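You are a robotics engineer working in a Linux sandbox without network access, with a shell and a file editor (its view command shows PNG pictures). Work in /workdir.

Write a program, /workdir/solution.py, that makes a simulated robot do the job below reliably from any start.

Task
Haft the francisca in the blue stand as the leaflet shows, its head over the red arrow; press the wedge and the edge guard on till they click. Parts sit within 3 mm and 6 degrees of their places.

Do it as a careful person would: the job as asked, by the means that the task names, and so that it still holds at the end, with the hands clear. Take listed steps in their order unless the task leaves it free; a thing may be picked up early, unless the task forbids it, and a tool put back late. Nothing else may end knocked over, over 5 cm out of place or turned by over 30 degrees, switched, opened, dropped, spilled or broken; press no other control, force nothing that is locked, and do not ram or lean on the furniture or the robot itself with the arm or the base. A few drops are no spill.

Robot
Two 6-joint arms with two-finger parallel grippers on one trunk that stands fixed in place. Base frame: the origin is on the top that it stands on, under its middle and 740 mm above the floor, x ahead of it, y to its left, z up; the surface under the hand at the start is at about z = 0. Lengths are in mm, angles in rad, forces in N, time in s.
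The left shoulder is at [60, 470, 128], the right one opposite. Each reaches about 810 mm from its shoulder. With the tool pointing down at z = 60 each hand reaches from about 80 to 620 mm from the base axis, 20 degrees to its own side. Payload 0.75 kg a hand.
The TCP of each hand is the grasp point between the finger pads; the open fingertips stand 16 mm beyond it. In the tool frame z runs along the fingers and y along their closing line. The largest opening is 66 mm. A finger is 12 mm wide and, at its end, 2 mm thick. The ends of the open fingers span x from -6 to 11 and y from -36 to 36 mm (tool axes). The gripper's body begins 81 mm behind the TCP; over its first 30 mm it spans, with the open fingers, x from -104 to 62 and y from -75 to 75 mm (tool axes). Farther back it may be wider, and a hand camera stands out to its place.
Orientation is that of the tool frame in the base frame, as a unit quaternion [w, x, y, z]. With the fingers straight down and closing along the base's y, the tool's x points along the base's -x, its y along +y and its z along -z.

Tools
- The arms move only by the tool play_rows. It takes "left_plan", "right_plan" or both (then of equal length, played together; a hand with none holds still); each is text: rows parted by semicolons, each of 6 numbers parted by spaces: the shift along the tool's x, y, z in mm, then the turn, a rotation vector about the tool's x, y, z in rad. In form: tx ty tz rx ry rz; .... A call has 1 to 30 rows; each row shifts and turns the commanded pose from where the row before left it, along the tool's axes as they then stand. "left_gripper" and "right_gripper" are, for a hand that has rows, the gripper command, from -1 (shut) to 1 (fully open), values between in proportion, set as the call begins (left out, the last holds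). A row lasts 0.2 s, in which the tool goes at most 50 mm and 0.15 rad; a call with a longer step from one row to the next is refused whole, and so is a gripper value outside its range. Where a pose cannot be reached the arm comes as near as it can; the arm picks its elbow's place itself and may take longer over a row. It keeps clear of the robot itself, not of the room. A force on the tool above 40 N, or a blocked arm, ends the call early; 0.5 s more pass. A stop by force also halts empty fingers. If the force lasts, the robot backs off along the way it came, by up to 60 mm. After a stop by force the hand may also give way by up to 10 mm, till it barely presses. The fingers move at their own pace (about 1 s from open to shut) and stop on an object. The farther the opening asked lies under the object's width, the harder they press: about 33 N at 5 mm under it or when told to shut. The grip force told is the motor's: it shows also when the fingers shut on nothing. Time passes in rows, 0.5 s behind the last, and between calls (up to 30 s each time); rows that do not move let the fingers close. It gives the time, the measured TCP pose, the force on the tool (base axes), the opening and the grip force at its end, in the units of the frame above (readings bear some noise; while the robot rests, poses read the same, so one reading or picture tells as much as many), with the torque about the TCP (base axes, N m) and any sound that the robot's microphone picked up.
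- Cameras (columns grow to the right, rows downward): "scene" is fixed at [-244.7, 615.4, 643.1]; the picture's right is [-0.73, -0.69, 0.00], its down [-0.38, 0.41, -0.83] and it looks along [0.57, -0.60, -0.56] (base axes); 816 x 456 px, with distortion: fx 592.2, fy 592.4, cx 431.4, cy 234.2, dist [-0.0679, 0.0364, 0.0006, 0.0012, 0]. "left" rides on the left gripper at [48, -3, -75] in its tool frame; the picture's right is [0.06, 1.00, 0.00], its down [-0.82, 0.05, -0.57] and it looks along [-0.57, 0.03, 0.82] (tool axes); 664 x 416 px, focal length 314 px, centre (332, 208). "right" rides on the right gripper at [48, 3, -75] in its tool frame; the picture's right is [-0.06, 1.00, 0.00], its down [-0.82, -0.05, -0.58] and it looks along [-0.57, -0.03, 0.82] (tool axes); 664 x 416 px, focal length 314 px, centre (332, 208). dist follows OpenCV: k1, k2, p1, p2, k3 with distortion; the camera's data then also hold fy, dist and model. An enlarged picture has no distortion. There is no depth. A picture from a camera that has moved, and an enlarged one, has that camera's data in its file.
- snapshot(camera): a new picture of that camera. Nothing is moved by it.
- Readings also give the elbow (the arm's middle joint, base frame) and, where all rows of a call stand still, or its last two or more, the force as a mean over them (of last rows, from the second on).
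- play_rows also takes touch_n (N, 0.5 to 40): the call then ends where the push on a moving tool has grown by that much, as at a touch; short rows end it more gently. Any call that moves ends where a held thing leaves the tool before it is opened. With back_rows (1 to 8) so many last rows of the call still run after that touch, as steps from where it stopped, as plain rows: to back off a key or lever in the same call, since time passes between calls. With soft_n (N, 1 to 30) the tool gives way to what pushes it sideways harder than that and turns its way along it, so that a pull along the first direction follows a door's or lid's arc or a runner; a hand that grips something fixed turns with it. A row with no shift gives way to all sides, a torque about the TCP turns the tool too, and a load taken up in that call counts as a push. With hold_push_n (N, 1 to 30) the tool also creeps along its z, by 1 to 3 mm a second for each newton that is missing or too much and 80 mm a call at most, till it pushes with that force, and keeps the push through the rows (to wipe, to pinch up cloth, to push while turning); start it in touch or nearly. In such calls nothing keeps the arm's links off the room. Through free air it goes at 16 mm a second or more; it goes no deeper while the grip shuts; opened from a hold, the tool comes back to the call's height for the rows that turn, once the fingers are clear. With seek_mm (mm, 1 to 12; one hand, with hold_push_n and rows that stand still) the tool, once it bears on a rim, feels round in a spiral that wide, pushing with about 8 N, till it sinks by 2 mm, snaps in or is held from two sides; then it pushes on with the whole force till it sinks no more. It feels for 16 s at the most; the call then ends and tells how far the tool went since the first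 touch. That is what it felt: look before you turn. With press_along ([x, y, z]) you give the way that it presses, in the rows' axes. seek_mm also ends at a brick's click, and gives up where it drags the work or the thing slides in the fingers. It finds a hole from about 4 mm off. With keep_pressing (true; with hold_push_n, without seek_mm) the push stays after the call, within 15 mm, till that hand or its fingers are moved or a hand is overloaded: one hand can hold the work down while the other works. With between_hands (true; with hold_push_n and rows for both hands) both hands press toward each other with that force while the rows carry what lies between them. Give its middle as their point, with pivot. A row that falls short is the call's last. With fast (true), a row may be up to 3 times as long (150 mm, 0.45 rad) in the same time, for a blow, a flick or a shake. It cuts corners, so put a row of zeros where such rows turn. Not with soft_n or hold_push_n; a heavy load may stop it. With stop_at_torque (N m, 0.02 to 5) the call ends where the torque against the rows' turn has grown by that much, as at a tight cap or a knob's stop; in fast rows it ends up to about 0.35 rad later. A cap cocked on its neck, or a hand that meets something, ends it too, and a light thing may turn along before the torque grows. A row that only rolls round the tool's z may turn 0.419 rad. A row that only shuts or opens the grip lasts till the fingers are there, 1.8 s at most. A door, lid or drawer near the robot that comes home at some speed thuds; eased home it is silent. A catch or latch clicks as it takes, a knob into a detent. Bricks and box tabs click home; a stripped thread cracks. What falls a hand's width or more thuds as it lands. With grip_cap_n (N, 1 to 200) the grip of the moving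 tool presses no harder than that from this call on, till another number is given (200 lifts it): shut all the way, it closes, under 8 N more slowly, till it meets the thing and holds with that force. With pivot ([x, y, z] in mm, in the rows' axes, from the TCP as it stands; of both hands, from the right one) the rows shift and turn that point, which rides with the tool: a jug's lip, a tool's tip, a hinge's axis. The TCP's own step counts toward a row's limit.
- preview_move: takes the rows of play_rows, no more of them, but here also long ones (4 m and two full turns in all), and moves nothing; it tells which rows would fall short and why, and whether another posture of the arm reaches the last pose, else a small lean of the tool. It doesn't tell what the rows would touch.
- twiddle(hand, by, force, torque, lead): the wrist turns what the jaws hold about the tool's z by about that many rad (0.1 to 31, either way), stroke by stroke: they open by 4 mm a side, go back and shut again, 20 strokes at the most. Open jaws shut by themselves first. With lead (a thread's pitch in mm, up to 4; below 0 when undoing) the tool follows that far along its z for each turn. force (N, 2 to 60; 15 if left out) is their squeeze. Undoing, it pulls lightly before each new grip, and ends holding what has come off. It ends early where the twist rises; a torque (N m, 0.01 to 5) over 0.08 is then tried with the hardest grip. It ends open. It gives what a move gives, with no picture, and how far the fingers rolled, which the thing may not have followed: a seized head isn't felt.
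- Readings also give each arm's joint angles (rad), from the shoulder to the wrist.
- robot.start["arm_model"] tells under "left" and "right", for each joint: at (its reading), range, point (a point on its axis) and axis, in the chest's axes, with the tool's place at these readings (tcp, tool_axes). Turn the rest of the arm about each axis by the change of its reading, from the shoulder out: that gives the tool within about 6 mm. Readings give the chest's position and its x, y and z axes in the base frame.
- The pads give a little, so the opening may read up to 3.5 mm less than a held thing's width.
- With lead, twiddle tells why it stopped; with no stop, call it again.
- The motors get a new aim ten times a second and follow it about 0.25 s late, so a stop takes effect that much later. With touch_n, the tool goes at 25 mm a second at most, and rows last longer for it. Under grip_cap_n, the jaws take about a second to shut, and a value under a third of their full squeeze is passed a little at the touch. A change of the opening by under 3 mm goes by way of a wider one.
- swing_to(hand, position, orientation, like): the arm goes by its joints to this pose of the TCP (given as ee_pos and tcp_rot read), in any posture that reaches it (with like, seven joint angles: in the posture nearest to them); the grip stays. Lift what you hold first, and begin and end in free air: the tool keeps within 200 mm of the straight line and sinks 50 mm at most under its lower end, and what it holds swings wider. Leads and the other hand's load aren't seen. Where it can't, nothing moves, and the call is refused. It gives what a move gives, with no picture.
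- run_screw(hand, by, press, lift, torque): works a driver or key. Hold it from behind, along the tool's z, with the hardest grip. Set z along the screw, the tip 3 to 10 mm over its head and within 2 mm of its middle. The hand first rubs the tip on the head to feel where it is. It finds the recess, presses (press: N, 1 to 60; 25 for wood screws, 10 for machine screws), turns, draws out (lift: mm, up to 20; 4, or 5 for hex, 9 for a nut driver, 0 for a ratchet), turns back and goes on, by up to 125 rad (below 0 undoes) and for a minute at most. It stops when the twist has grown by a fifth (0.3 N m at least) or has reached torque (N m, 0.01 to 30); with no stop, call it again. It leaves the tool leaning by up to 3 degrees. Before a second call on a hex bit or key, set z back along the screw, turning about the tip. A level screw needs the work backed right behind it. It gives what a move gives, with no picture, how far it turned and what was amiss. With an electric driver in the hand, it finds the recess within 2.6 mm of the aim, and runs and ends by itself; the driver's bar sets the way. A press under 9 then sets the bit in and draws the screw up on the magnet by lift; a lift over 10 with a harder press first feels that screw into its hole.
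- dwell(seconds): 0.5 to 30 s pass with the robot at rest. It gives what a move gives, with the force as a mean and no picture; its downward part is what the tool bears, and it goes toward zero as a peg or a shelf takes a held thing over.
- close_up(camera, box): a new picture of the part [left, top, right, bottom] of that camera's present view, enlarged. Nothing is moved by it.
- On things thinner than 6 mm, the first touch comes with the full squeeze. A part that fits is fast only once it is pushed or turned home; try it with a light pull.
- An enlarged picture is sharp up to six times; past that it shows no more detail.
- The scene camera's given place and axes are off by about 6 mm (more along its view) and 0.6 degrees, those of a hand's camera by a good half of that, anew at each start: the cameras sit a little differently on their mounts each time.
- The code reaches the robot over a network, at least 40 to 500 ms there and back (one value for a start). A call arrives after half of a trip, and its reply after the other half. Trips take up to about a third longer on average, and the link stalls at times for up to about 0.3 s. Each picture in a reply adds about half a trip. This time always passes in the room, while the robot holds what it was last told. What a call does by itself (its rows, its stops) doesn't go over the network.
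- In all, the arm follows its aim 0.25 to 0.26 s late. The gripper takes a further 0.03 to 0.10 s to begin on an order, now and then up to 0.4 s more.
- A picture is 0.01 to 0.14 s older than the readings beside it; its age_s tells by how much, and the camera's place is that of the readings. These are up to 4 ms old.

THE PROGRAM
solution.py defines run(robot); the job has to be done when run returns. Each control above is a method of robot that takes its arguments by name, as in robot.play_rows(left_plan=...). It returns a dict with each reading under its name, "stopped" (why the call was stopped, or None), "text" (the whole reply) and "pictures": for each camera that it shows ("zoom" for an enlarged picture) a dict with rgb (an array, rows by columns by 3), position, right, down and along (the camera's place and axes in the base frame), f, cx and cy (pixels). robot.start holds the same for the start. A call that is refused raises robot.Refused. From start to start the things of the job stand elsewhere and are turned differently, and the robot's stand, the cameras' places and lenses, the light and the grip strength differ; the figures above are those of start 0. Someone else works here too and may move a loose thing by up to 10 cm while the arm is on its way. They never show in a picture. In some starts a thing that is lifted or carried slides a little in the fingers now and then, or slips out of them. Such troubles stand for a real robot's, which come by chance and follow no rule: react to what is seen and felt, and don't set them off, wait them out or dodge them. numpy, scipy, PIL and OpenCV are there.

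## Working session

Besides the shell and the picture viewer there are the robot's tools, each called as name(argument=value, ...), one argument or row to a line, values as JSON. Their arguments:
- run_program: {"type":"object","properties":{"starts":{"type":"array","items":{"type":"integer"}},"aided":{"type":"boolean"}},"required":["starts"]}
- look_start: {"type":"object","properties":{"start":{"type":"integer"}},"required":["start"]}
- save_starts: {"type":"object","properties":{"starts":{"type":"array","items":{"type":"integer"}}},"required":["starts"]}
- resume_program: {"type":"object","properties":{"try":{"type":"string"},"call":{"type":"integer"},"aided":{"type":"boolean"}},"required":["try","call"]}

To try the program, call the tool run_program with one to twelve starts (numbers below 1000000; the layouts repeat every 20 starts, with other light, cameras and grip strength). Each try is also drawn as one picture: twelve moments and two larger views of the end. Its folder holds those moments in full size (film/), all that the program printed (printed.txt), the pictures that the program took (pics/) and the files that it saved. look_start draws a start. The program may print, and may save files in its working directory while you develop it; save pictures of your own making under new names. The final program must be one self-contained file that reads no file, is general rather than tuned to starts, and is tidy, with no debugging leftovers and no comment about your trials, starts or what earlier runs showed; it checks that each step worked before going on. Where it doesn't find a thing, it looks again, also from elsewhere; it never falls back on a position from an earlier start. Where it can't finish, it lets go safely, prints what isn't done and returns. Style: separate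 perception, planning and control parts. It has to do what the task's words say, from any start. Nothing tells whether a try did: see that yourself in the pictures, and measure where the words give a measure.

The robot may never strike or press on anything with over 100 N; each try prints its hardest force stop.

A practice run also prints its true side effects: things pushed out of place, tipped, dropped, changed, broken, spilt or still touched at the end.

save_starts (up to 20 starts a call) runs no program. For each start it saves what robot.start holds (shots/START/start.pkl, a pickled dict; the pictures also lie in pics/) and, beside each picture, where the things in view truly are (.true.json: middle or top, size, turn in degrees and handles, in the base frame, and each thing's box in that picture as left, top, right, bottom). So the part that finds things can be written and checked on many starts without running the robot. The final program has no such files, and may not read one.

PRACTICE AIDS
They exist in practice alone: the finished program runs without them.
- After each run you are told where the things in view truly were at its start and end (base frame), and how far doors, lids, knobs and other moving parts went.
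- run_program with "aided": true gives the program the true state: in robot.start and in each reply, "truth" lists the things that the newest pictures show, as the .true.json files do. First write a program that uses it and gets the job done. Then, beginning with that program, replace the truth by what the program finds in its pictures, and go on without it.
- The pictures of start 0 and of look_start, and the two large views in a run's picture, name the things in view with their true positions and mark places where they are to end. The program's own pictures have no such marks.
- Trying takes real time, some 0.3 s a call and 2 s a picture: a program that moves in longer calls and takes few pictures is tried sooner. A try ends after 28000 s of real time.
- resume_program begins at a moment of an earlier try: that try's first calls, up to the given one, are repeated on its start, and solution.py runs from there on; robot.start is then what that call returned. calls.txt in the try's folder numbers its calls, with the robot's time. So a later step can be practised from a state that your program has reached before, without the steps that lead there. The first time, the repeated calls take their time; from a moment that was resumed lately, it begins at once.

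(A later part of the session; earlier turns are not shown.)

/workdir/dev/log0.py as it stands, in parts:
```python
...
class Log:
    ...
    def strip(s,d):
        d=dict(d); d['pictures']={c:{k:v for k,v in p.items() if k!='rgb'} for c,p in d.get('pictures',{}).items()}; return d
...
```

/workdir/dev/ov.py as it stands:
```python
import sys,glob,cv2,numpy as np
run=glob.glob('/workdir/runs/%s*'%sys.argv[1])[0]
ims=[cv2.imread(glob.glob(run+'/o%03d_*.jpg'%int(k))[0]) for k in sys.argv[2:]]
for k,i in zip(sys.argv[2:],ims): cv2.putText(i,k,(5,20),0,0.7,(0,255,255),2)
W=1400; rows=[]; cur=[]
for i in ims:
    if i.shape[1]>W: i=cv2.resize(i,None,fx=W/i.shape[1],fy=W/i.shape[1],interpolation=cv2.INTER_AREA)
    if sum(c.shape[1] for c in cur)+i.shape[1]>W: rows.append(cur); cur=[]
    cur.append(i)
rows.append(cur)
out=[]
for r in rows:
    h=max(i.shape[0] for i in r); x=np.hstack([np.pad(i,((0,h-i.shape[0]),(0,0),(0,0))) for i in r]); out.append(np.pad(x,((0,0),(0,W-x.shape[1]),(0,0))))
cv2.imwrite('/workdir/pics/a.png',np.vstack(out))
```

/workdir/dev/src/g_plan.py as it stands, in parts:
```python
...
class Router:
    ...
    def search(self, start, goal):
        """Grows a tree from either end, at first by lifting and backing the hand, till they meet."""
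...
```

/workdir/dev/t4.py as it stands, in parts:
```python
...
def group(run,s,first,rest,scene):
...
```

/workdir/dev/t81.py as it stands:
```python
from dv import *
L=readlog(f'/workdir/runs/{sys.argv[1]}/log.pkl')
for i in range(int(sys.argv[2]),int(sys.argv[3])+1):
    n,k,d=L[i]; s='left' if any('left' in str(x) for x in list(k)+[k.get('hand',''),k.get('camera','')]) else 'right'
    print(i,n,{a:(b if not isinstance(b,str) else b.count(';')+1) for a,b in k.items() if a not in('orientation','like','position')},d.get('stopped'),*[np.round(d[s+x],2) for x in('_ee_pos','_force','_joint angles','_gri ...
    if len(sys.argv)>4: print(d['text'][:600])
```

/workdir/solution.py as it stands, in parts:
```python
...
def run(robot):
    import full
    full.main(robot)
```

run_program(
  starts=[159,151,155,154,158,157,143,145],
  aided=true,
)

```text
start 159: the program ran to its end; ended at 881 s after 436 calls; force stops 0; side effects: none; picture: runs/045_start159/film.png
truly, at the start (base frame, mm): short hickory haft middle [245.0, 54.0, 25.0], turned 0.0 degrees; brass grip ring middle [529.0, -10.0, 7.0], turned 50.0 degrees; leather grip middle [322.0, 231.0, 55.0], turned -155.0 degrees; brass grip ring middle [139.0, 289.0, 7.0], turned -80.0 degrees; copper collar middle [187.0, 113.0, 14.0], turned 95.0 degrees; blunt francisca head middle [400.0, -224.0, 73.0], turned 91.0 degrees; walnut wedge middle [315.0, -175.0, 32.0], turned -90.0 degrees; red leather edge guard middle [246.0, -295.0, 8.0], turned 113.0 degrees; leaflet middle [546.0, 380.0, 133.0], turned -92.0 degrees
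truly, at the end (base frame, mm): short hickory haft middle [365.0, 78.0, 112.0], turned 90.0 degrees; brass grip ring middle [365.0, 77.0, 135.0], turned 90.0 degrees; leather grip middle [365.0, 78.0, 83.0], turned 90.0 degrees; brass grip ring middle [365.0, 79.0, 31.0], turned 91.0 degrees; copper collar middle [365.0, 76.0, 205.0], turned 89.0 degrees; blunt francisca head middle [365.0, 26.0, 257.0], turned 91.0 degrees; walnut wedge middle [365.0, 75.0, 265.0], turned -92.0 degrees; red leather edge guard middle [365.0, -41.0, 254.0], turned -79.0 degrees; leaflet middle [546.0, 380.0, 133.0], turned -92.0 degrees
Trouble: the right arm was stopped: stopped in row 8 (right hand): the held thing left the tool; the commanded pose is now the measured one
Trouble: the right arm was stopped: stopped in row 11 (right hand): the held thing left the tool; the commanded pose is now the measured one
The francisca is hafted.
calls 436 real 1302 cpu 213

start 151: the program ran to its end; ended at 985 s after 486 calls; force stops 0; side effects: none; picture: runs/045_start151/film.png
truly, at the start (base frame, mm): short hickory haft middle [195.0, 54.0, 25.0], turned 0.0 degrees; brass grip ring middle [382.0, 276.0, 17.0], turned 21.0 degrees; leather grip middle [229.0, 102.0, 36.0], turned 83.0 degrees; brass grip ring middle [481.0, 66.0, 7.0], turned 80.0 degrees; copper collar middle [399.0, -66.0, 14.0], turned 162.0 degrees; blunt francisca head middle [350.0, -224.0, 73.0], turned 91.0 degrees; walnut wedge middle [265.0, -175.0, 32.0], turned -90.0 degrees; red leather edge guard middle [89.0, 1.0, 14.0], turned -106.0 degrees; leaflet middle [564.0, 340.0, 133.0], turned -90.0 degrees
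truly, at the end (base frame, mm): short hickory haft middle [315.0, 78.0, 112.0], turned 90.0 degrees; brass grip ring middle [315.0, 79.0, 31.0], turned -88.0 degrees; leather grip middle [315.0, 78.0, 83.0], turned 89.0 degrees; brass grip ring middle [315.0, 77.0, 135.0], turned 88.0 degrees; copper collar middle [315.0, 76.0, 205.0], turned 92.0 degrees; blunt francisca head middle [315.0, 26.0, 257.0], turned 91.0 degrees; walnut wedge middle [315.0, 75.0, 265.0], turned -91.0 degrees; red leather edge guard middle [315.0, -41.0, 254.0], turned -90.0 degrees; leaflet middle [564.0, 340.0, 133.0], turned -90.0 degrees
Trouble: the ring is not where it was thought to be
The francisca is hafted.
calls 486 real 1458 cpu 233

start 155: the program ran to its end; ended at 923 s after 479 calls; force stops 0; side effects: none; picture: runs/045_start155/film.png
truly, at the start (base frame, mm): short hickory haft middle [145.0, 54.0, 25.0], turned 0.0 degrees; brass grip ring middle [12.0, 293.0, 7.0], turned 109.0 degrees; leather grip middle [307.0, 72.0, 53.0], turned 50.0 degrees; brass grip ring middle [316.0, 174.0, 7.0], turned 97.0 degrees; copper collar middle [204.0, 95.0, 19.0], turned -142.0 degrees; blunt francisca head middle [300.0, -224.0, 73.0], turned 91.0 degrees; walnut wedge middle [215.0, -175.0, 32.0], turned -90.0 degrees; red leather edge guard middle [420.0, -78.0, 14.0], turned -65.0 degrees; leaflet middle [481.0, 216.0, 133.0], turned -86.0 degrees
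truly, at the end (base frame, mm): short hickory haft middle [265.0, 78.0, 112.0], turned 90.0 degrees; brass grip ring middle [265.0, 77.0, 135.0], turned -87.0 degrees; leather grip middle [265.0, 78.0, 83.0], turned 92.0 degrees; brass grip ring middle [265.0, 79.0, 31.0], turned 93.0 degrees; copper collar middle [265.0, 76.0, 205.0], turned 90.0 degrees; blunt francisca head middle [265.0, 26.0, 257.0], turned 87.0 degrees; walnut wedge middle [265.0, 75.0, 265.0], turned -91.0 degrees; red leather edge guard middle [264.0, -41.0, 254.0], turned -89.0 degrees; leaflet middle [481.0, 216.0, 133.0], turned -86.0 degrees
Trouble: the ring cannot be made out in the fingers
The francisca is hafted.
calls 479 real 1427 cpu 240

start 154: the program ran to its end; ended at 869 s after 355 calls; force stops 0; side effects: none; picture: runs/045_start154/film.png
truly, at the start (base frame, mm): short hickory haft middle [245.0, -46.0, 25.0], turned 0.0 degrees; brass grip ring middle [191.0, 198.0, 7.0], turned -63.0 degrees; leather grip middle [474.0, 0.0, 45.0], turned -58.0 degrees; brass grip ring middle [358.0, 381.0, 7.0], turned -45.0 degrees; copper collar middle [494.0, -95.0, 14.0], turned 24.0 degrees; blunt francisca head middle [400.0, -324.0, 73.0], turned 91.0 degrees; walnut wedge middle [314.0, -275.0, 32.0], turned -90.0 degrees; red leather edge guard middle [374.0, -192.0, 14.0], turned 174.0 degrees; leaflet middle [597.0, 252.0, 133.0], turned -88.0 degrees
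truly, at the end (base frame, mm): short hickory haft middle [365.0, -20.0, 112.0], turned 90.0 degrees; brass grip ring middle [365.0, -20.0, 135.0], turned -91.0 degrees; leather grip middle [365.0, -20.0, 83.0], turned -90.0 degrees; brass grip ring middle [365.0, -20.0, 31.0], turned -90.0 degrees; copper collar middle [366.0, -20.0, 205.0], turned -91.0 degrees; blunt francisca head middle [339.0, -298.0, 19.0], turned -6.0 degrees; walnut wedge middle [314.0, -275.0, 32.0], turned -90.0 degrees; red leather edge guard middle [375.0, -178.0, 8.0], turned 174.0 degrees; leaflet middle [597.0, 252.0, 133.0], turned -88.0 degrees
Trouble: the head is not to be seen in its place
Trouble: the guard is not where it was thought to be
Trouble: no hand can take the head from where it lies
Trouble: no hand can take the head from where it lies
Trouble: no hand can take the head from where it lies
Trouble: no hand can take the head from where it lies
Trouble: no hand can take the head from where it lies
Not done: head, wedge, guard
calls 355 real 1357 cpu 334

start 158: the program ran to its end; ended at 1235 s after 525 calls; force stops 0; side effects: none; picture: runs/045_start158/film.png
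truly, at the start (base frame, mm): short hickory haft middle [195.0, 4.0, 25.0], turned 0.0 degrees; brass grip ring middle [332.0, 358.0, 17.0], turned -122.0 degrees; leather grip middle [339.0, 140.0, 24.0], turned 13.0 degrees; brass grip ring middle [84.0, 237.0, 7.0], turned -70.0 degrees; copper collar middle [374.0, 176.0, 24.0], turned -147.0 degrees; blunt francisca head middle [350.0, -274.0, 73.0], turned 91.0 degrees; walnut wedge middle [264.0, -225.0, 32.0], turned -90.0 degrees; red leather edge guard middle [338.0, -455.0, 14.0], turned 177.0 degrees; leaflet middle [554.0, 250.0, 133.0], turned -90.0 degrees
truly, at the end (base frame, mm): short hickory haft middle [315.0, 28.0, 112.0], turned 90.0 degrees; brass grip ring middle [315.0, 28.0, 135.0], turned -89.0 degrees; leather grip middle [315.0, 29.0, 83.0], turned -89.0 degrees; brass grip ring middle [315.0, 29.0, 31.0], turned 91.0 degrees; copper collar middle [315.0, 26.0, 205.0], turned -89.0 degrees; blunt francisca head middle [315.0, -24.0, 257.0], turned 90.0 degrees; walnut wedge middle [315.0, 25.0, 265.0], turned -90.0 degrees; red leather edge guard middle [315.0, -91.0, 254.0], turned -90.0 degrees; leaflet middle [554.0, 250.0, 133.0], turned -90.0 degrees
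Trouble: the grip is not where it was thought to be
Trouble: the ring is not between the fingers as it should be
Trouble: the guard is not where it was thought to be
The francisca is hafted.
calls 525 real 1648 cpu 265

start 157: the program ran to its end; ended at 805 s after 361 calls; force stops 0; side effects: none; picture: runs/045_start157/film.png
truly, at the start (base frame, mm): short hickory haft middle [195.0, 54.0, 25.0], turned 0.0 degrees; brass grip ring middle [85.0, 136.0, 7.0], turned 163.0 degrees; leather grip middle [471.0, 25.0, 45.0], turned -91.0 degrees; brass grip ring middle [310.0, 297.0, 17.0], turned -62.0 degrees; copper collar middle [83.0, 245.0, 14.0], turned -19.0 degrees; blunt francisca head middle [350.0, -224.0, 73.0], turned 91.0 degrees; walnut wedge middle [265.0, -175.0, 32.0], turned -90.0 degrees; red leather edge guard middle [157.0, -257.0, 14.0], turned 134.0 degrees; leaflet middle [542.0, 405.0, 133.0], turned -91.0 degrees
truly, at the end (base frame, mm): short hickory haft middle [315.0, 78.0, 112.0], turned 90.0 degrees; brass grip ring middle [315.0, 77.0, 135.0], turned 89.0 degrees; leather grip middle [315.0, 79.0, 83.0], turned -92.0 degrees; brass grip ring middle [315.0, 79.0, 31.0], turned -88.0 degrees; copper collar middle [315.0, 75.0, 205.0], turned 89.0 degrees; blunt francisca head middle [315.0, 26.0, 257.0], turned 90.0 degrees; walnut wedge middle [315.0, 75.0, 265.0], turned -91.0 degrees; red leather edge guard middle [315.0, -41.0, 254.0], turned -79.0 degrees; leaflet middle [542.0, 405.0, 133.0], turned -91.0 degrees
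The francisca is hafted.
calls 361 real 1214 cpu 193

start 143: the program ran to its end; ended at 847 s after 415 calls; force stops 0; side effects: none; picture: runs/045_start143/film.png
truly, at the start (base frame, mm): short hickory haft middle [145.0, -46.0, 25.0], turned 0.0 degrees; brass grip ring middle [404.0, -132.0, 7.0], turned -31.0 degrees; leather grip middle [355.0, -48.0, 45.0], turned 3.0 degrees; brass grip ring middle [123.0, 197.0, 7.0], turned 158.0 degrees; copper collar middle [58.0, 182.0, 14.0], turned 43.0 degrees; blunt francisca head middle [300.0, -324.0, 73.0], turned 91.0 degrees; walnut wedge middle [214.0, -275.0, 32.0], turned -90.0 degrees; red leather edge guard middle [97.0, -302.0, 14.0], turned -6.0 degrees; leaflet middle [469.0, 259.0, 133.0], turned -87.0 degrees
truly, at the end (base frame, mm): short hickory haft middle [265.0, -22.0, 112.0], turned 90.0 degrees; brass grip ring middle [265.0, -21.0, 31.0], turned -91.0 degrees; leather grip middle [265.0, -22.0, 83.0], turned -90.0 degrees; brass grip ring middle [265.0, -22.0, 135.0], turned 88.0 degrees; copper collar middle [265.0, -25.0, 205.0], turned 90.0 degrees; blunt francisca head middle [265.0, -74.0, 257.0], turned 87.0 degrees; walnut wedge middle [265.0, -25.0, 265.0], turned -90.0 degrees; red leather edge guard middle [264.0, -141.0, 254.0], turned 88.0 degrees; leaflet middle [469.0, 259.0, 133.0], turned -87.0 degrees
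Trouble: the right arm was stopped: stopped in row 10 (right hand): the held thing left the tool; the commanded pose is now the measured one
Trouble: the ring does not lie in the fingers as it should
The francisca is hafted.
calls 415 real 1262 cpu 207

start 145: the program ran to its end; ended at 772 s after 392 calls; force stops 0; side effects: none; picture: runs/045_start145/film.png
truly, at the start (base frame, mm): short hickory haft middle [245.0, 4.0, 25.0], turned 0.0 degrees; brass grip ring middle [220.0, 201.0, 7.0], turned 168.0 degrees; leather grip middle [518.0, 18.0, 45.0], turned -123.0 degrees; brass grip ring middle [462.0, 155.0, 7.0], turned -82.0 degrees; copper collar middle [366.0, 436.0, 14.0], turned 147.0 degrees; blunt francisca head middle [400.0, -274.0, 73.0], turned 91.0 degrees; walnut wedge middle [314.0, -225.0, 32.0], turned -90.0 degrees; red leather edge guard middle [233.0, -374.0, 14.0], turned 90.0 degrees; leaflet middle [595.0, 277.0, 133.0], turned -90.0 degrees
truly, at the end (base frame, mm): short hickory haft middle [365.0, 28.0, 112.0], turned 90.0 degrees; brass grip ring middle [365.0, 29.0, 31.0], turned -89.0 degrees; leather grip middle [365.0, 29.0, 83.0], turned -90.0 degrees; brass grip ring middle [365.0, 27.0, 135.0], turned 91.0 degrees; copper collar middle [365.0, 26.0, 205.0], turned -91.0 degrees; blunt francisca head middle [365.0, -24.0, 257.0], turned 90.0 degrees; walnut wedge middle [365.0, 25.0, 265.0], turned -91.0 degrees; red leather edge guard middle [364.0, -91.0, 254.0], turned -85.0 degrees; leaflet middle [595.0, 277.0, 133.0], turned -90.0 degrees
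Trouble: the ring is not where it was thought to be
The francisca is hafted.
calls 392 real 1164 cpu 191
```

```bash
cd /workdir/dev; grep -n -A60 "CARRY head" /workdir/runs/045_start154/dev.txt | cut -c1-200 | head -64; grep -B12 -A3 "left the tool" /workdir/runs/045_start159/dev.txt /workdir/runs/045_start143/dev.txt -h | cut -c1-180
```

```text
182:CARRY head right cost 0.8 spot None w 12 open 34 back 50 grasp [48.   0.  32.6] call 256 t None
183-  travel left [425. 406. 349.] err 1.5 call 257
184-  travel right [ 401. -345.  107.] err 2.7 call 259
185-   fit 36 head [0.81] E[ 2.7  4.1 -0.8] y-0 t2/91 L 1.02 arm 2.9/0.5
186-   fit 37 head [0.79] E[ 2.7  4.1 -0.9] y-0 t2/91 L 0.99 arm 0.2/0.1
187-  take [-0.5  1.1  0.3  0.1 -0.1  0.2] width 15.2
188-   hold 38 0.86 [ 1.6  1.3  0.8  0.3 -1.  -0.7] 15.2 E[2.8 4.  0.2] y11 t0/91
189-  travel right [367. -62. 333.] err 2.9 call 269
190-  travel left [268. -19. 303.] err 1.0 call 270
191-  locate left False [-0.  0.  0. -0.  0. -0.]
192-   hold  0.7 [0.4 0.1 0.9 0.1 0.2 0.1] 15.2 E[0.6 4.  1.3] y12 t1/92
193-   fit 39 head [0.71 0.46 0.57] E[1.3 3.  1.5] y12 t1/92 haft [0.   0.6  0.68] E[-0.4  4.   1.6] y-1 t0/0 L 0.75 arm 1.3/0.2 1.2/0.2
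194-   blind None [(210, 0), (127, 157), (276, 175)]
195-  measure gate 50.7 short 69.0 off 3.9 turn 0.8 lean 0
196-  aligned 6 short 56.0 off 1.2 turn 0.2
197-  advance 38.7 True short 41.8 off 1.0 turn 0.5 [10.4 11.1  1.3]
198-  advance 7 True short 11.9 off 3.6 turn 0.8 [4.6 2.7 1.2]
199-  press 6 short -15.6 off 9.6 turn 0.9 [ 4.1 -3.3  6.5] []
200-   fit 40 head [0.25 0.17 0.13] E[ 26.9 236.3 240.4] y89 t8/96 haft [0.39 0.5  0.55] E[-0.1  3.6  1.5] y-1 t0/0 L -0.04 arm 0.7/0.2 0.6/0.1
201-  inspect False short 0.0 off 0.0 turn 0.0 twists [-1.7 -2.2 -0.9  0.3 -0.7 -0. ]
202-  !! TROUBLE the head is not to be seen in its place call 291
203-STATE 7 call 291
204-  travel left [424. 407. 348.] err 2.0 call 292
205-  travel right [ 425. -408.  349.] err 3.0 call 293
206-  travel left [252. 141. 299.] err 2.6 call 296
207-  locate left True [ 0.4 -0.9 -0.3 -0.1 -0.  -0.1]
208-  travel left [426. 405. 351.] err 1.6 call 299
209-  travel right [ 371. -360.  155.] err 1.9 call 300
210-  locate right True [-0.5  0.8  0.2 -0.   0.1  0.1]
211-  identify 4 [ 345. -325.   26.] 2 True
212- found 
213-    guard [ 375.5 -188.5   13.4] E[  0.5 -10.5   5.5] y0 t0/90 stand [364.3 -16.   -0. ] call 304
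214-CARRY guard right cost 0.0 spot [ 100.  -140.    13.4] w 15 open 37 back 50 grasp [3.5 0.  8. ] call 304 t None
215-  travel right [ 379. -191.   69.] err 3.1 call 306
216-   fit 41 guard [0.25] E[-0.8 -9.1  5.4] y-1 t0/90 L 0.35 arm 0.7/0.3
217-  locate right True [ 0.3  0.5  0.4 -0.1 -0.2  0.1]
218-   fit 42 guard [0.41] E[ 5.2 -0.6  5.6] y1 t2/90 L 0.67 arm 0.2/0.1
219-   fit 43 guard [0.08] E[7.5 1.1 5.5] y3 t0/90 L 0.34 arm 0.4/0.1
220-  locate right True [-0.3 -0.3 -0.1 -0.  -0.  -0.1]
221-   fit 44 guard [0.17] E[-7.9  2.   5.4] y3 t2/90 L 0.50 arm 0.0/0.0
222-  !! TROUBLE the guard is not where it was thought to be call 310
223-STATE 8 call 312
224-  travel right [ 425. -407.  349.] err 1.7 call 313
225-  travel right [ 251. -142.  299.] err 2.8 call 316
226-  locate right True [ 0.6  0.1  0.1 -0.  -0.1  0.1]
227-  travel right [ 482. -248.  178.] err 3.6 call 319
228-  locate right True [-0.6  0.1 -0.4 -0.2  0.2  0.1]
229-  identify 8 [ 381. -174.    6.] 2 True
230- found 
231-    guard [ 375.1 -173.6    4.1] E[ 0.1  4.5 -3.9] y1 t83/90 stand [364.3 -16.   -0. ] call 321
232-  !! TROUBLE no hand can take the head from where it lies call 321
233-STATE 9 call 321
234-  travel right [ 426. -407.  348.] err 2.5 call 322
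235-  travel right [ 321. -421.  299.] err 1.8 call 324
236-  locate right True [ 0.8  0.4 -0.7  0.  -0.  -0. ]
237- found 
238-    guard [ 375.1 -173.6    4.1] E[ 0.1  4.5 -3.9] y1 t83/90 stand [364.3 -16.   -0. ] call 328
239-  !! TROUBLE no hand can take the head from where it lies call 328
240-STATE 10 call 328
241-  travel right [ 426. -407.  348.] err 3.3 call 329
242-  travel right [ 452. -420.  155.] err 3.4 call 331
  identify 8 [ 250. -300.   11.] 2 True
 found 
    ring [139.  288.5   7. ] E[-0.  -0.5  0. ] y5 t0/0 
    grip [321.7 231.7  55.1] E[-0.3  0.7  0.1] y-0 t0/0 
    ring [525.6  -7.7   7. ] E[-3.4  2.3  0. ] y0 t0/0 
    collar [185.7 112.3  14. ] E[-1.3 -0.7  0. ] y0 t0/0 
    guard [ 245.9 -293.6    7.4] E[-0.2  1.4 -0.6] y1 t90/90 stand [364.9  80.8  -0. ] call 38
CARRY guard right cost 4.0 spot [ 120.  -140.    49.2] w 28 open 39 back 50 grasp [-8.1  7.2  0. ] call 38 t None
  travel right [ 230. -253.   49.] err 1.7 call 40
   fit 1 guard [0.71] E[-0.6  1.9 -0.7] y-0 t90/90 L 1.04 arm 2.2/0.4
   fit 2 guard [0.77] E[-0.7  1.9 -0.7] y-0 t90/90 L 1.10 arm 0.5/0.2
  take [ 0.2  1.   0.3 -0.5  0.2  0.4] width 27.2
  !! TROUBLE the right arm was stopped: stopped in row 8 (right hand): the held thing left the tool; the commanded pose is now the measured one call 47
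  !! TROUBLE the guard has slipped out of the fingers call 49
STATE 2 call 51
  travel right [ 424. -407.  350.] err 1.7 call 53
--
  press 2 short -0.5 off 0.8 turn 0.4 [-7.1  5.7  7.7] []
   fit 31 grip [0.81 0.65 0.76] E[-0.   0.8  0.1] y0 t0/0 haft [0.72 0.52 0.68] E[-0.3  0.8  0.4] y0 t0/0 L 0.88 arm 0.1/0.0 0.5/0.1
  inspect True short -0.3 off 1.3 turn 0.4 twists [-1.9 -2.   0.1]
STATE 6 call 222
CARRY ring right cost 3.0 spot None w 34 open 56 back 50 grasp [ 2.5 -2.5 11.3] call 222 t None
  travel left [424. 405. 353.] err 3.1 call 223
  travel right [497. -56.  97.] err 3.9 call 226
   fit 32 ring [0.74] E[-1.7 -0.4  0.6] y-0 t0/0 L 1.02 arm 1.6/0.1
  travel right [483. -14.  50.] err 1.6 call 228
   fit 33 ring [0.58] E[-2.2  0.8  0.6] y-1 t0/0 L 0.87 arm 0.4/0.0
   fit 34 ring [0.64] E[-2.2  0.6  0.5] y-1 t0/0 L 0.92 arm 0.3/0.0
  take [-0.2  0.4  0.7 -0.2 -0.   0.3] width 31.3
  !! TROUBLE the right arm was stopped: stopped in row 11 (right hand): the held thing left the tool; the commanded pose is now the measured one call 235
  !! TROUBLE the ring has slipped out of the fingers call 237
STATE 7 call 239
  travel right [ 423. -405.  351.] err 1.7 call 241
--
  press 2 short -0.2 off 1.2 turn 0.6 [-2.3  1.3  7.6] []
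   fit 19 grip [0.83 0.73 0.72] E[ 2.1 -0.8  0.4] y-1 t0/0 haft [0.76 0.61 0.58] E[ 1.8 -1.  -1.1] y0 t0/0 L 1.06 arm 0.5/0.1 0.3/0.1
  inspect True short 1.5 off 0.4 turn 0.8 twists [ 0.6 -0.8 -0.8]
STATE 4 call 163
CARRY ring right cost 3.2 spot None w 34 open 56 back 50 grasp [ 2.5 -2.5 11.3] call 163 t None
  travel left [424. 406. 350.] err 0.6 call 164
  travel right [ 96. 112. 142.] err 1.9 call 166
   fit 20 ring [0.78] E[ 2.9 -2.3  0.6] y1 t0/0 L 1.09 arm 1.4/0.2
  travel right [145. 154.  50.] err 1.8 call 168
   fit 21 ring [0.64] E[ 3.  -1.4  0.8] y1 t0/0 L 0.94 arm 0.8/0.3
   fit 22 ring [0.64] E[ 3.1 -1.7  0.9] y1 t0/0 L 0.94 arm 0.7/0.2
  take [-0.4 -0.6  0.9  0.5  0.  -0.1] width 31.1
  !! TROUBLE the right arm was stopped: stopped in row 10 (right hand): the held thing left the tool; the commanded pose is now the measured one call 175
  !! TROUBLE the ring has slipped out of the fingers call 177
STATE 5 call 179
  travel right [ 425. -407.  350.] err 1.1 call 182
```

```bash
cd /workdir/dev; python ov.py 045_start154 39 40; python t81.py 045_start154 278 291 | cut -c1-200
```

```text
278 play_rows {'right_plan': 7} None [364.  -67.6 287.6] [10.4 11.1  1.3] [0.76 0.22 0.   1.2  0.45 1.31 2.27] 15.2
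279 play_rows {'right_plan': 5} None [365.  -69.8 257.6] [4.6 2.7 1.2] [0.75 0.2  0.   1.33 0.46 1.21 2.21] 15.2
280 play_rows {'right_plan': 5} None [366.9 -71.1 245. ] [ 2.1 -2.2  1. ] [0.75 0.21 0.   1.35 0.46 1.19 2.2 ] 15.2
281 play_rows {'right_plan': 3} None [367.  -71.  241.5] [ 0.1 -4.3  2. ] [0.75 0.21 0.   1.36 0.46 1.18 2.2 ] 15.2
282 play_rows {'right_plan': 3} None [367.4 -70.9 238.1] [ 1.1 -3.1  1.8] [0.75 0.22 0.   1.37 0.46 1.17 2.19] 15.2
283 play_rows {'right_plan': 3} None [368.  -71.3 232.4] [ 2.4 -1.9  2.5] [0.75 0.22 0.   1.39 0.47 1.16 2.18] 15.2
284 play_rows {'right_plan': 3} None [369.2 -70.9 231.5] [ 2.2 -4.2  4.5] [0.75 0.22 0.   1.4  0.47 1.15 2.18] 15.2
285 play_rows {'right_plan': 3} None [370.8 -71.3 230.3] [ 4.1 -3.3  6.5] [0.74 0.22 0.   1.4  0.48 1.13 2.17] 15.2
286 play_rows {'right_plan': 4} None [371.  -71.8 229.9] [ 0.4  1.1 -6. ] [0.74 0.22 0.   1.4  0.48 1.14 2.17] 15.2
287 play_rows {'right_plan': 1, 'right_gripper': -0.20606060606060606} None [370.6 -70.9 232.5] [-0.5 -0.1 -4.7] [0.74 0.21 0.   1.4  0.48 1.14 2.17] 26.2
288 play_rows {'right_plan': 6} None [ 371.8 -101.6  270.2] [-1.2  0.  -5.3] [0.68 0.15 0.   1.35 0.49 1.27 2.17] 26.2
289 snapshot {'camera': 1} None
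290 close_up {'camera': 1, 'box': [55, 0, 442, 242]} None
291 close_up {'camera': 1, 'box': [362, 131, 525, 222]} None
```

View /workdir/pics/a.png

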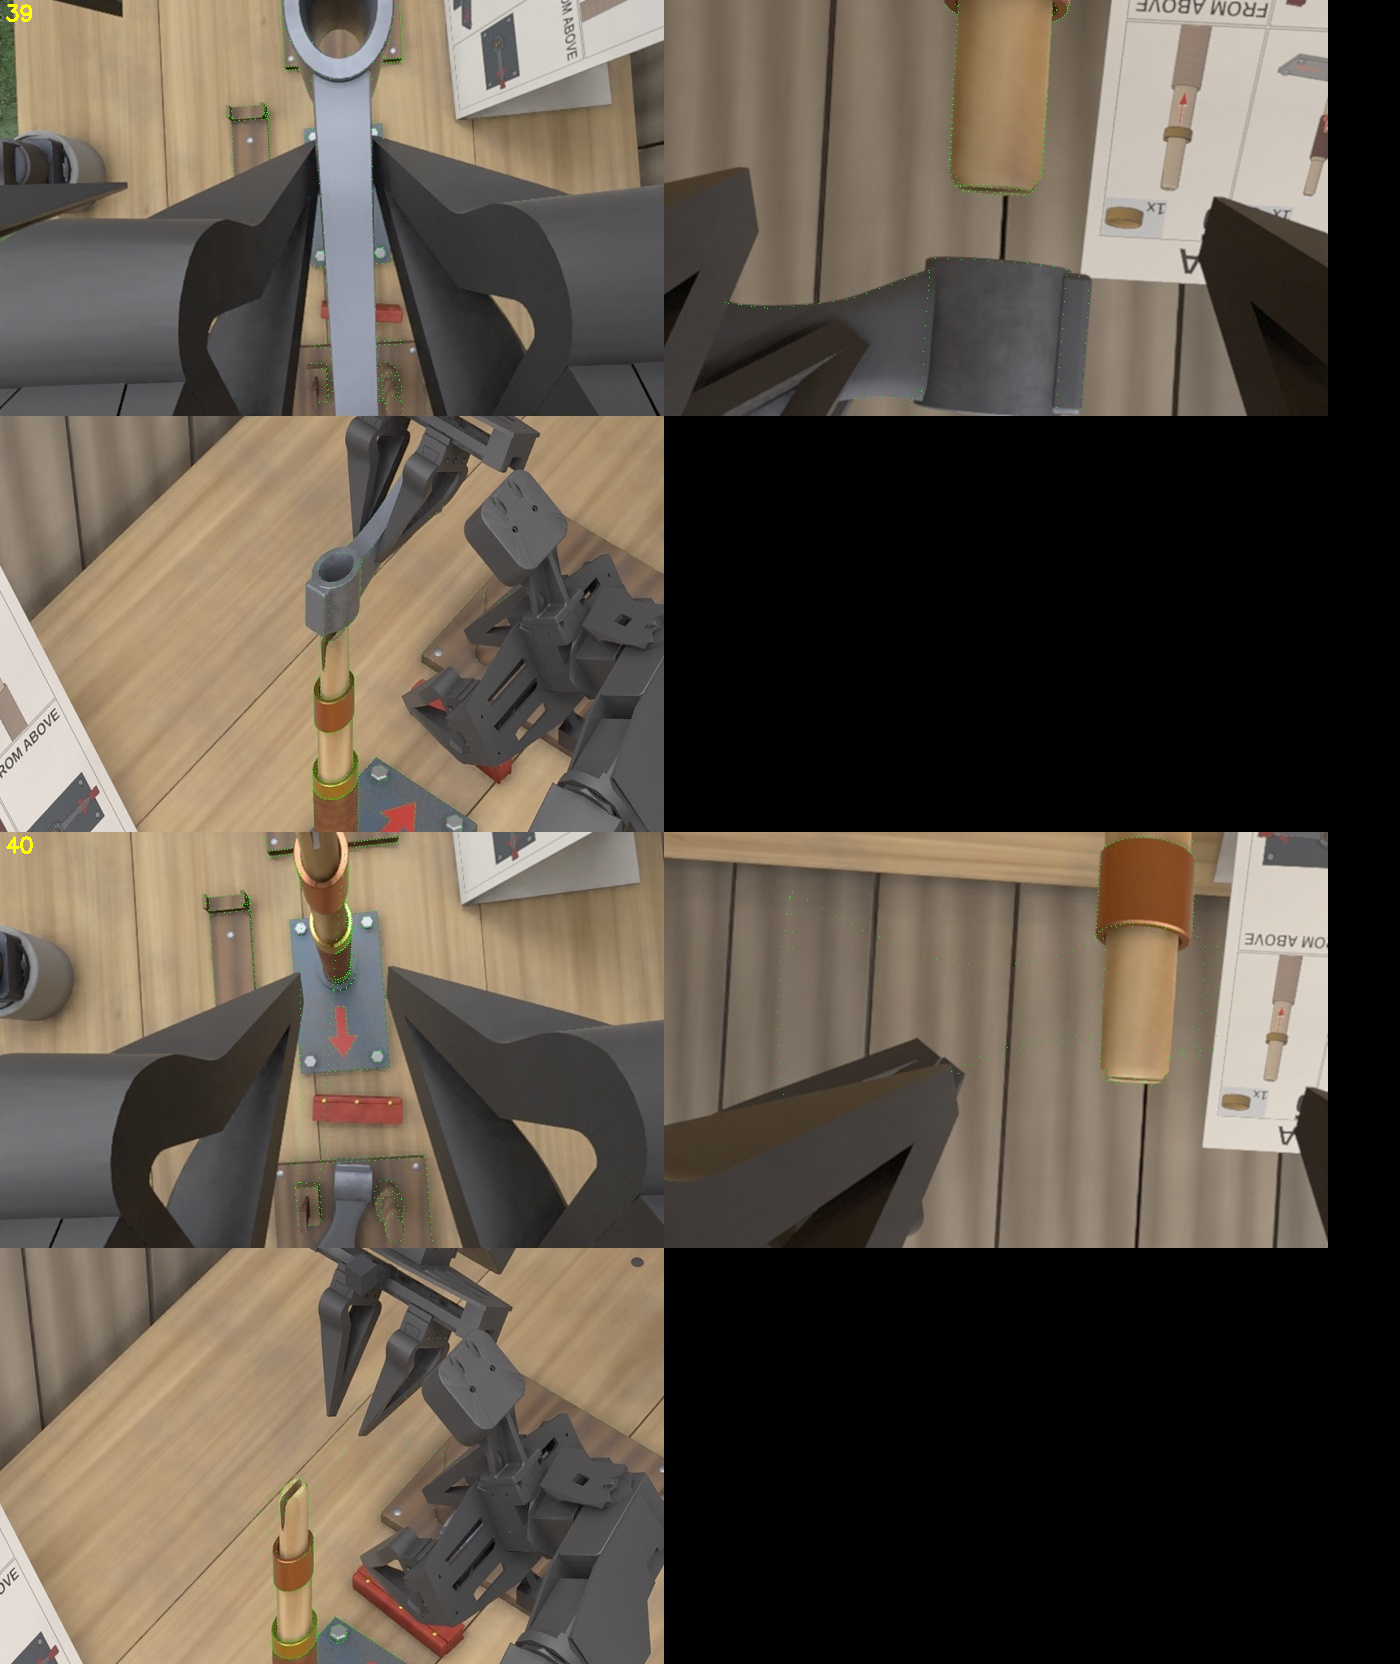

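```bash
cd /workdir/dev; cat > t100.py <<'EOF'
import glob,re,sys,collections
kind=sys.argv[1]; rows=[]
for f in sorted(glob.glob('/workdir/runs/0[2345]*/dev.txt')):
    L=open(f).read().split('\n'); run=f.split('/')[3]
    if int(run[:3])<29: continue
    for i,l in enumerate(L):
        if l.startswith('CARRY '+kind):
            blk=[]
            for m in L[i+1:]:
                if m.startswith('CARRY') or m.startswith('STATE'): break
                blk.append(m)
            g=re.search(r'grasp (\[.*?\])',l); tk=[m for m in blk if m.strip().startswith('take')]; h=[m for m in blk if m.strip().startswith('hold')]
            if not tk or not g: continue
            tr=[re.sub(r'.*TROUBLE (the \w+ arm was stopped: stopped in row \d+ \(\w+ hand\): )?','',m)[:28] for m in blk if 'TROUBLE' in m]
            if any('FORCED' in m for m in blk): tr=['forced']
            rows.append((re.search(r' w (\d+)',l).group(1),g.group(1),run[:3]+'_'+run[9:],l.split()[2][0],'seat' if 'spot None' in l else 'spot',tk[0].split()[-1],re.search(r'\[.*?\]',h[0]).group(0) if h else '',tr[:1] or ''))
for r in sorted(rows): print(*r)
EOF
python t100.py ring | cut -c1-150
```

```text
29 [ 3.5 -0.  11.3] 030_43 r seat 28.7 [ 1.2  0.2  0.8 -0.7 -1.9  0.1] 
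29 [ 3.5 -0.  11.3] 040_94 r seat 29.0 [ 0.1  1.3 -0.1  0.6  0.3 -0. ] 
29 [ 3.5 -0.  11.3] 041_91 r seat 28.7 [-0.7 -0.9 -1.2 -0.2 -0.5  0.1] 
29 [ 3.5 -0.  11.3] 043_111 r seat 29.2 [-0.6  1.5 -1.2 -0.3 -0.5  0.2] 
29 [ 3.5 -0.  11.3] 044_131 r seat 28.6 [ 0.4 -0.2 -0.2 -0.1 -1.1  0.1] 
29 [ 3.5 -0.  11.3] 044_138 r seat 28.9 [ 2.5  2.1 -1.4  0.5  0.4 -0.3] 
29 [ 3.5 -0.  11.3] 044_147 r seat 29.0 [ 1.8 -0.7  0.2 -0.   0.6 -0. ] 
29 [ 3.5 -0.  12.5] 036_41 l spot 28.9 [-0.9  0.5  0.9 -0.5  0.6 -0. ] 
29 [ 3.5 -0.  12.5] 045_155 l spot 28.7 [ 1.4  0.2  0.7 -0.2  1.2 -0. ] 
29 [ 3.8 -0.  11.1] 032_46 r seat 28.9 [ 0.8 -1.  -1.2 -0.4  1.3 -0. ] 
29 [ 3.8 -0.  11.1] 033_66 r seat 28.9 [-1.8  1.4 -0.1 -0.4 -2.2 -0.1] 
29 [ 3.8 -0.  11.1] 034_86 r seat 28.5 [ 0.1  1.3  0.3 -0.5  0.5  0. ] 
29 [ 4.8 -0.  13.1] 032_46 l spot 29.1  ['the held thing left the tool']
29 [ 4.8 -0.  13.1] 032_46 l spot 29.1 [2.5 0.  0.6 0.2 0.8 0.3] 
29 [ 6.2 -0.  10.6] 040_91 l spot 28.9 [ 0.7  1.  -3.2  0.5  3.  -0.7] 
29 [ 7.5 -0.   9. ] 043_127 l spot 29.3 [ 0.1 -0.   0.6  0.1  0.9  0.2] 
29 [ 7.5 -0.   9. ] 044_147 l spot 28.8 [-0.2  1.  -1.2  0.2  0.1 -0.1] 
29 [ 8.1 -0.   7.7] 040_91 r spot 28.9 [-1.1  0.2  0.3  0.1 -0.5 -0.1] 
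29 [-3.2  0.  12.6] 033_56 l seat 29.0 [-0.6  1.8 -0.4 -0.7  0.7 -0.1] 
29 [-3.2  0.  13.9] 043_118 l seat 28.9 [ 1.5 -0.2  0.7  0.1  0.2  0. ] 
29 [-3.5  0.  11.3] 029_37 l seat 28.8 [ 0.4  0.4 -0.1 -0.7 -0.  -0.1] 
29 [-3.5  0.  11.3] 041_92 l seat 29.0 [ 1.6  1.2 -0.7  0.1  1.2 -0.1] 
29 [-3.5  0.  11.3] 043_112 l seat 29.0 [ 0.3  0.3 -1.4  0.2  0.1  0. ] 
29 [-3.5  0.  11.3] 044_131 l seat 28.8 [ 0.7 -0.  -0.5 -0.1 -0.  -0. ] 
29 [-3.5  0.  11.3] 045_151 l seat 28.8 [ 0.5  1.  -1.2  0.2  0.3 -0. ] 
29 [-3.5  0.  11.3] 045_157 l seat 28.9 [ 0.5 -0.1 -1.4 -0.1  0.3  0. ] 
29 [-3.8  0.  11.1] 041_91 l seat 29.2 [ 1.7 -0.4 -1.4  0.1  0.5  0. ] 
30 [ 3.1 -0.8 12.6] 032_44 r seat 28.2 [ 1.2  0.3 -0.8  0.1  0.1  0. ] 
30 [ 3.4  0.9 11.3] 033_56 r seat 28.5 [-2.2  2.   0.7 -0.2  1.5  0. ] 
30 [ 3.4  0.9 11.3] 036_40 r seat 28.4 [-0.7 -0.2 -0.2  0.3 -0.6  0.1] 
30 [ 3.4  0.9 11.3] 043_127 r seat 28.6 [ 2.1  0.9 -0.4  0.1 -0.8 -0.1] 
30 [-3.1  0.8 12.6] 034_86 l seat 28.6 [ 0.8 -1.1 -0.5 -0.   0.2 -0. ] 
30 [-3.1 -0.8 12.6] 029_5 l seat 28.7 [-0.7 -0.9 -0.8  0.1 -0.7 -0.1] 
30 [-3.1 -0.8 12.6] 030_45 l seat 28.6 [-0.  -2.8  1.2  0.1  0.9  0.2] 
30 [-3.4  0.9 11.3] 036_48 l seat 28.4 [ 0.4  0.9 -0.4  0.3  0.8  0. ] 
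30 [-3.4  0.9 11.3] 041_92 l seat 28.5 [ 2.  -0.2 -0.6  0.2  1.1 -0.2] 
30 [-3.4  0.9 11.3] 043_112 l seat 28.8 [-0.1 -0.3 -1.   0.4  1.   0.1] 
30 [-3.4  0.9 11.3] 044_112 l seat 28.6 [ 0.2  0.3 -1.   0.1  0.4 -0. ] 
30 [-3.4  0.9 11.3] 044_112 l seat 28.8 [ 0.  -0.4 -0.9 -0.2  0.2 -0.2] 
30 [-4.1  1.1 12.1] 036_50 l seat 28.8 [ 1.1 -1.3 -1.5  3.3  5.9 -0.1] 
30 [7.9 2.1 7.7] 036_48 l spot 28.5 [ 0.3  0.7 -0.1 -0.2 -0.4  0.4] 
32 [-2.8 -1.6 12.6] 045_151 l seat 30.8 [ 0.4  0.5 -1.2  0.9  0.  -0. ] 
32 [-6.8  3.9  3.9] 033_53 l seat 30.8 [ 0.2 -0.2  0.5 -0.1 -0.4 -0.7] 
34 [ 2.5 -2.5 11.3] 043_119 r seat 31.1 [-1.3  2.5 -1.8  0.2  0.3 -0.5] 
34 [ 2.5 -2.5 11.3] 044_119 r seat 31.2 [-1.5  0.7 -1.6  0.1  0.2 -0.4] 
34 [ 2.5 -2.5 11.3] 045_143 r seat 31.1  ['the held thing left the tool']
34 [ 2.5 -2.5 11.3] 045_159 r seat 31.3  ['the held thing left the tool']
34 [-2.3 -2.3 12.6] 036_48 l seat 31.3 [-0.9  0.3 -0.9  0.  -0.1  0.3] 
34 [-2.5 -2.5 11.3] 043_115 l seat 31.4 [ 0.1  0.7 -0.5  2.1 -2.  -0.2] 
34 [-2.5 -2.5 11.3] 044_135 l seat 31.6 [-1.8 -0.2 -0.8 -0.8  0.4  0.2] 
34 [-2.5 -2.5 11.3] 045_155 l seat 31.4 [-1.5  0.1  1.3  0.1 -0.1 -0.1] 
34 [-2.7  2.7 11.1] 036_50 l seat 31.1 [ 0.  -1.  -0.7  2.6  1.2 -0.2] 
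34 [-3.4 -3.4 13.1] 043_118 l spot 31.1 [-0.  -0.   1.7  5.5 -5.6  1.5] 
36 [-1.6 -2.8 12.6] 036_40 l seat 34.7 [-0.6  0.7 -1.  -1.4  1.2  0. ] 
36 [-1.9 -3.3 11.1] 043_127 l seat 35.0 [ 0.2  0.2 -1.4 -0.2 -0.   0.1] 
36 [-1.9 -3.3 11.1] 044_138 l seat 34.8 [ 1.8  1.1  0.2 -0.4  0.1  0.1] 
36 [-2.3 -4.  13.2] 041_98 l seat 35.0 [-1.7  0.5  0.4 -0.4  0.1 -0.1] 
37 [ 0.  -3.5 11.3] 029_5 l seat 36.8 [-2.  -1.6 -0.6 -0.   0.  -0. ] 
37 [ 0.  -3.5 11.3] 030_43 l seat 36.8 [-0.3 -1.7  1.1  0.8 -0.7  0. ] 
37 [ 0.  -3.5 11.3] 030_45 l seat 37.3 [-0.3 -0.6  1.5  0.4 -0.7  0. ] 
37 [ 0.  -3.5 11.3] 036_41 l seat 36.9 [ 0.3 -0.3  1.  -0.1 -0.6 -0. ] 
37 [ 0.  -3.5 11.3] 041_98 l seat 37.1 [ 0.3 -0.1 -0.3 -1.6 -1.3  0. ] 
37 [ 0.  -3.5 11.3] 043_118 l seat 37.2 [ 0.4  1.5  0.8  0.4 -0.6 -0. ] 
37 [ 0.  -3.5 11.3] 043_119 l seat 36.7 [-0.  -1.2 -0.7 -1.2 -0.1 -0. ] 
37 [ 0.  -3.5 11.3] 044_119 l seat 36.8 [-0.6 -0.6 -0.5 -1.3 -0.4  0. ] 
37 [ 0.  -3.5 11.3] 045_143 l seat 36.5 [ 1.2 -1.  -1.   0.4  0.3 -0.1] ['the ring does not lie in the']
37 [ 0.  -3.5 11.3] 045_145 l seat 36.6 [-1.4  0.9  0.6 -0.1 -0.4  0. ] 
37 [ 0.  -3.5 11.3] 045_155 l seat 36.9 [ 0.9  2.   1.1  0.1  0.5 -0. ] 
37 [ 0.  -3.5 11.3] 045_158 l seat 36.7 [-1.5 -1.3 -1.4 -0.8  0.2  0.1] 
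37 [ 0.  -3.5 11.3] 045_159 l seat 36.9 [-0.2 -2.5 -1.3  0.6 -0.6 -0. ] 
37 [ 0.  -3.8 11.1] 033_53 r seat 36.9 [ 0.3  3.9 -1.  -1.7 -0.2 -0. ] 
37 [ 0.  -4.7 11.9] 032_44 l seat 36.8 [-1.   0.4  0.5 -0.8 -0.2  0.1] 
37 [ 0.9 -3.4 11.3] 034_67 r seat 35.2 [-0.3 -0.1 -1.1 -0.8 -0.6 -0.1] 
37 [ 0.9 -3.4 11.3] 036_41 r seat 35.3 [ 2.3 -0.9  0.3  0.8  0.5  0. ] 
37 [ 0.9 -3.4 11.3] 044_147 r seat 35.3 [ 0.8 -0.5 -0.8 -0.6  0.1 -0.1] 
37 [ 0.9 -3.4 11.3] 045_143 r seat 35.5 [ 0.7  0.4  0.1 -0.9 -0.  -0. ] 
37 [ 1.  -3.7 11.1] 043_109 r seat 34.9 [-0.2 -1.8 -0.2  1.4  0.8  0. ] 
37 [ 1.  -3.7 11.1] 043_111 l seat 35.2 [-0.3  0.5  0.  -0.5 -0.  -0. ] 
37 [-0.  -3.5 11.3] 045_143 r seat 36.8 [ 0.4  0.   0.5 -0.2 -0.6  0. ] 
37 [-0.  -3.5 11.3] 045_158 l seat 36.9 [-1.9  1.4 -1.4 -2.   0.1 -0.1] 
37 [-0.  -3.5 12.5] 045_145 l spot 36.8 [-0.7 -1.6  0.3  1.5  0.4  0.3] 
37 [-0.  -3.8 11.1] 029_37 l seat 37.2 [-0.2  1.9  0.5  0.7  0.7 -0. ] 
37 [-0.  -3.8 11.1] 045_157 l seat 36.7 [-1.8  1.5 -0.6 -0.   0.1 -0.1] 
37 [-0.8 -3.1 12.6] 043_109 l seat 35.1 [-0.1  0.3  2.5 -0.8 -0.1  0.1] 
37 [-0.9 -3.4 11.3] 036_42 l seat 35.4 [-1.1 -0.4 -2.3 -6.9  1.6  0. ] 
37 [-0.9 -3.4 11.3] 040_94 l seat 35.3 [ 0.6  0.8 -0.2  1.  -0.6 -0. ] 
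37 [-0.9 -3.4 11.3] 043_115 l seat 35.3 [ 0.8  0.6 -1.1 -1.2  0.1  0.1] 
37 [-0.9 -3.4 11.3] 043_122 l seat 35.4 [ 1.6 -0.3 -2.4 -8.   2.2  0. ] 
37 [-0.9 -3.4 11.3] 044_135 l seat 35.4 [ 0.4  2.1 -2.4 -6.9  1.7  0.1] 
37 [-0.9 -3.4 11.3] 045_145 l seat 34.9 [ 0.9  4.9 -1.5 -4.7  0.9  0.2] 
37 [-0.9 -3.4 11.3] 045_154 l seat 35.1 [ 0.2  0.3  0.4 -0.8  0.4 -0.1] 
37 [-0.9 -3.4 11.3] 045_154 l seat 35.6 [ 0.3 -1.2  0.9 -1.3 -0.1  0.1] 
37 [-0.9 -3.4 11.3] 045_155 l seat 35.2  ['the ring cannot be made out ']
37 [-0.9 -3.4 11.3] 045_159 l seat 35.2 [-0.4  1.1 -2.4 -3.4  0.5  0.1] 
37 [-1.  -3.7 11.1] 043_122 l seat 35.0 [-0.3  2.1 -0.3  0.5 -0.7  0.1] 
37 [-1.1 -4.1 12.1] 036_42 l seat 35.1 [ 0.4  0.8 -0.5  0.5 -0.6  0.1] 
```

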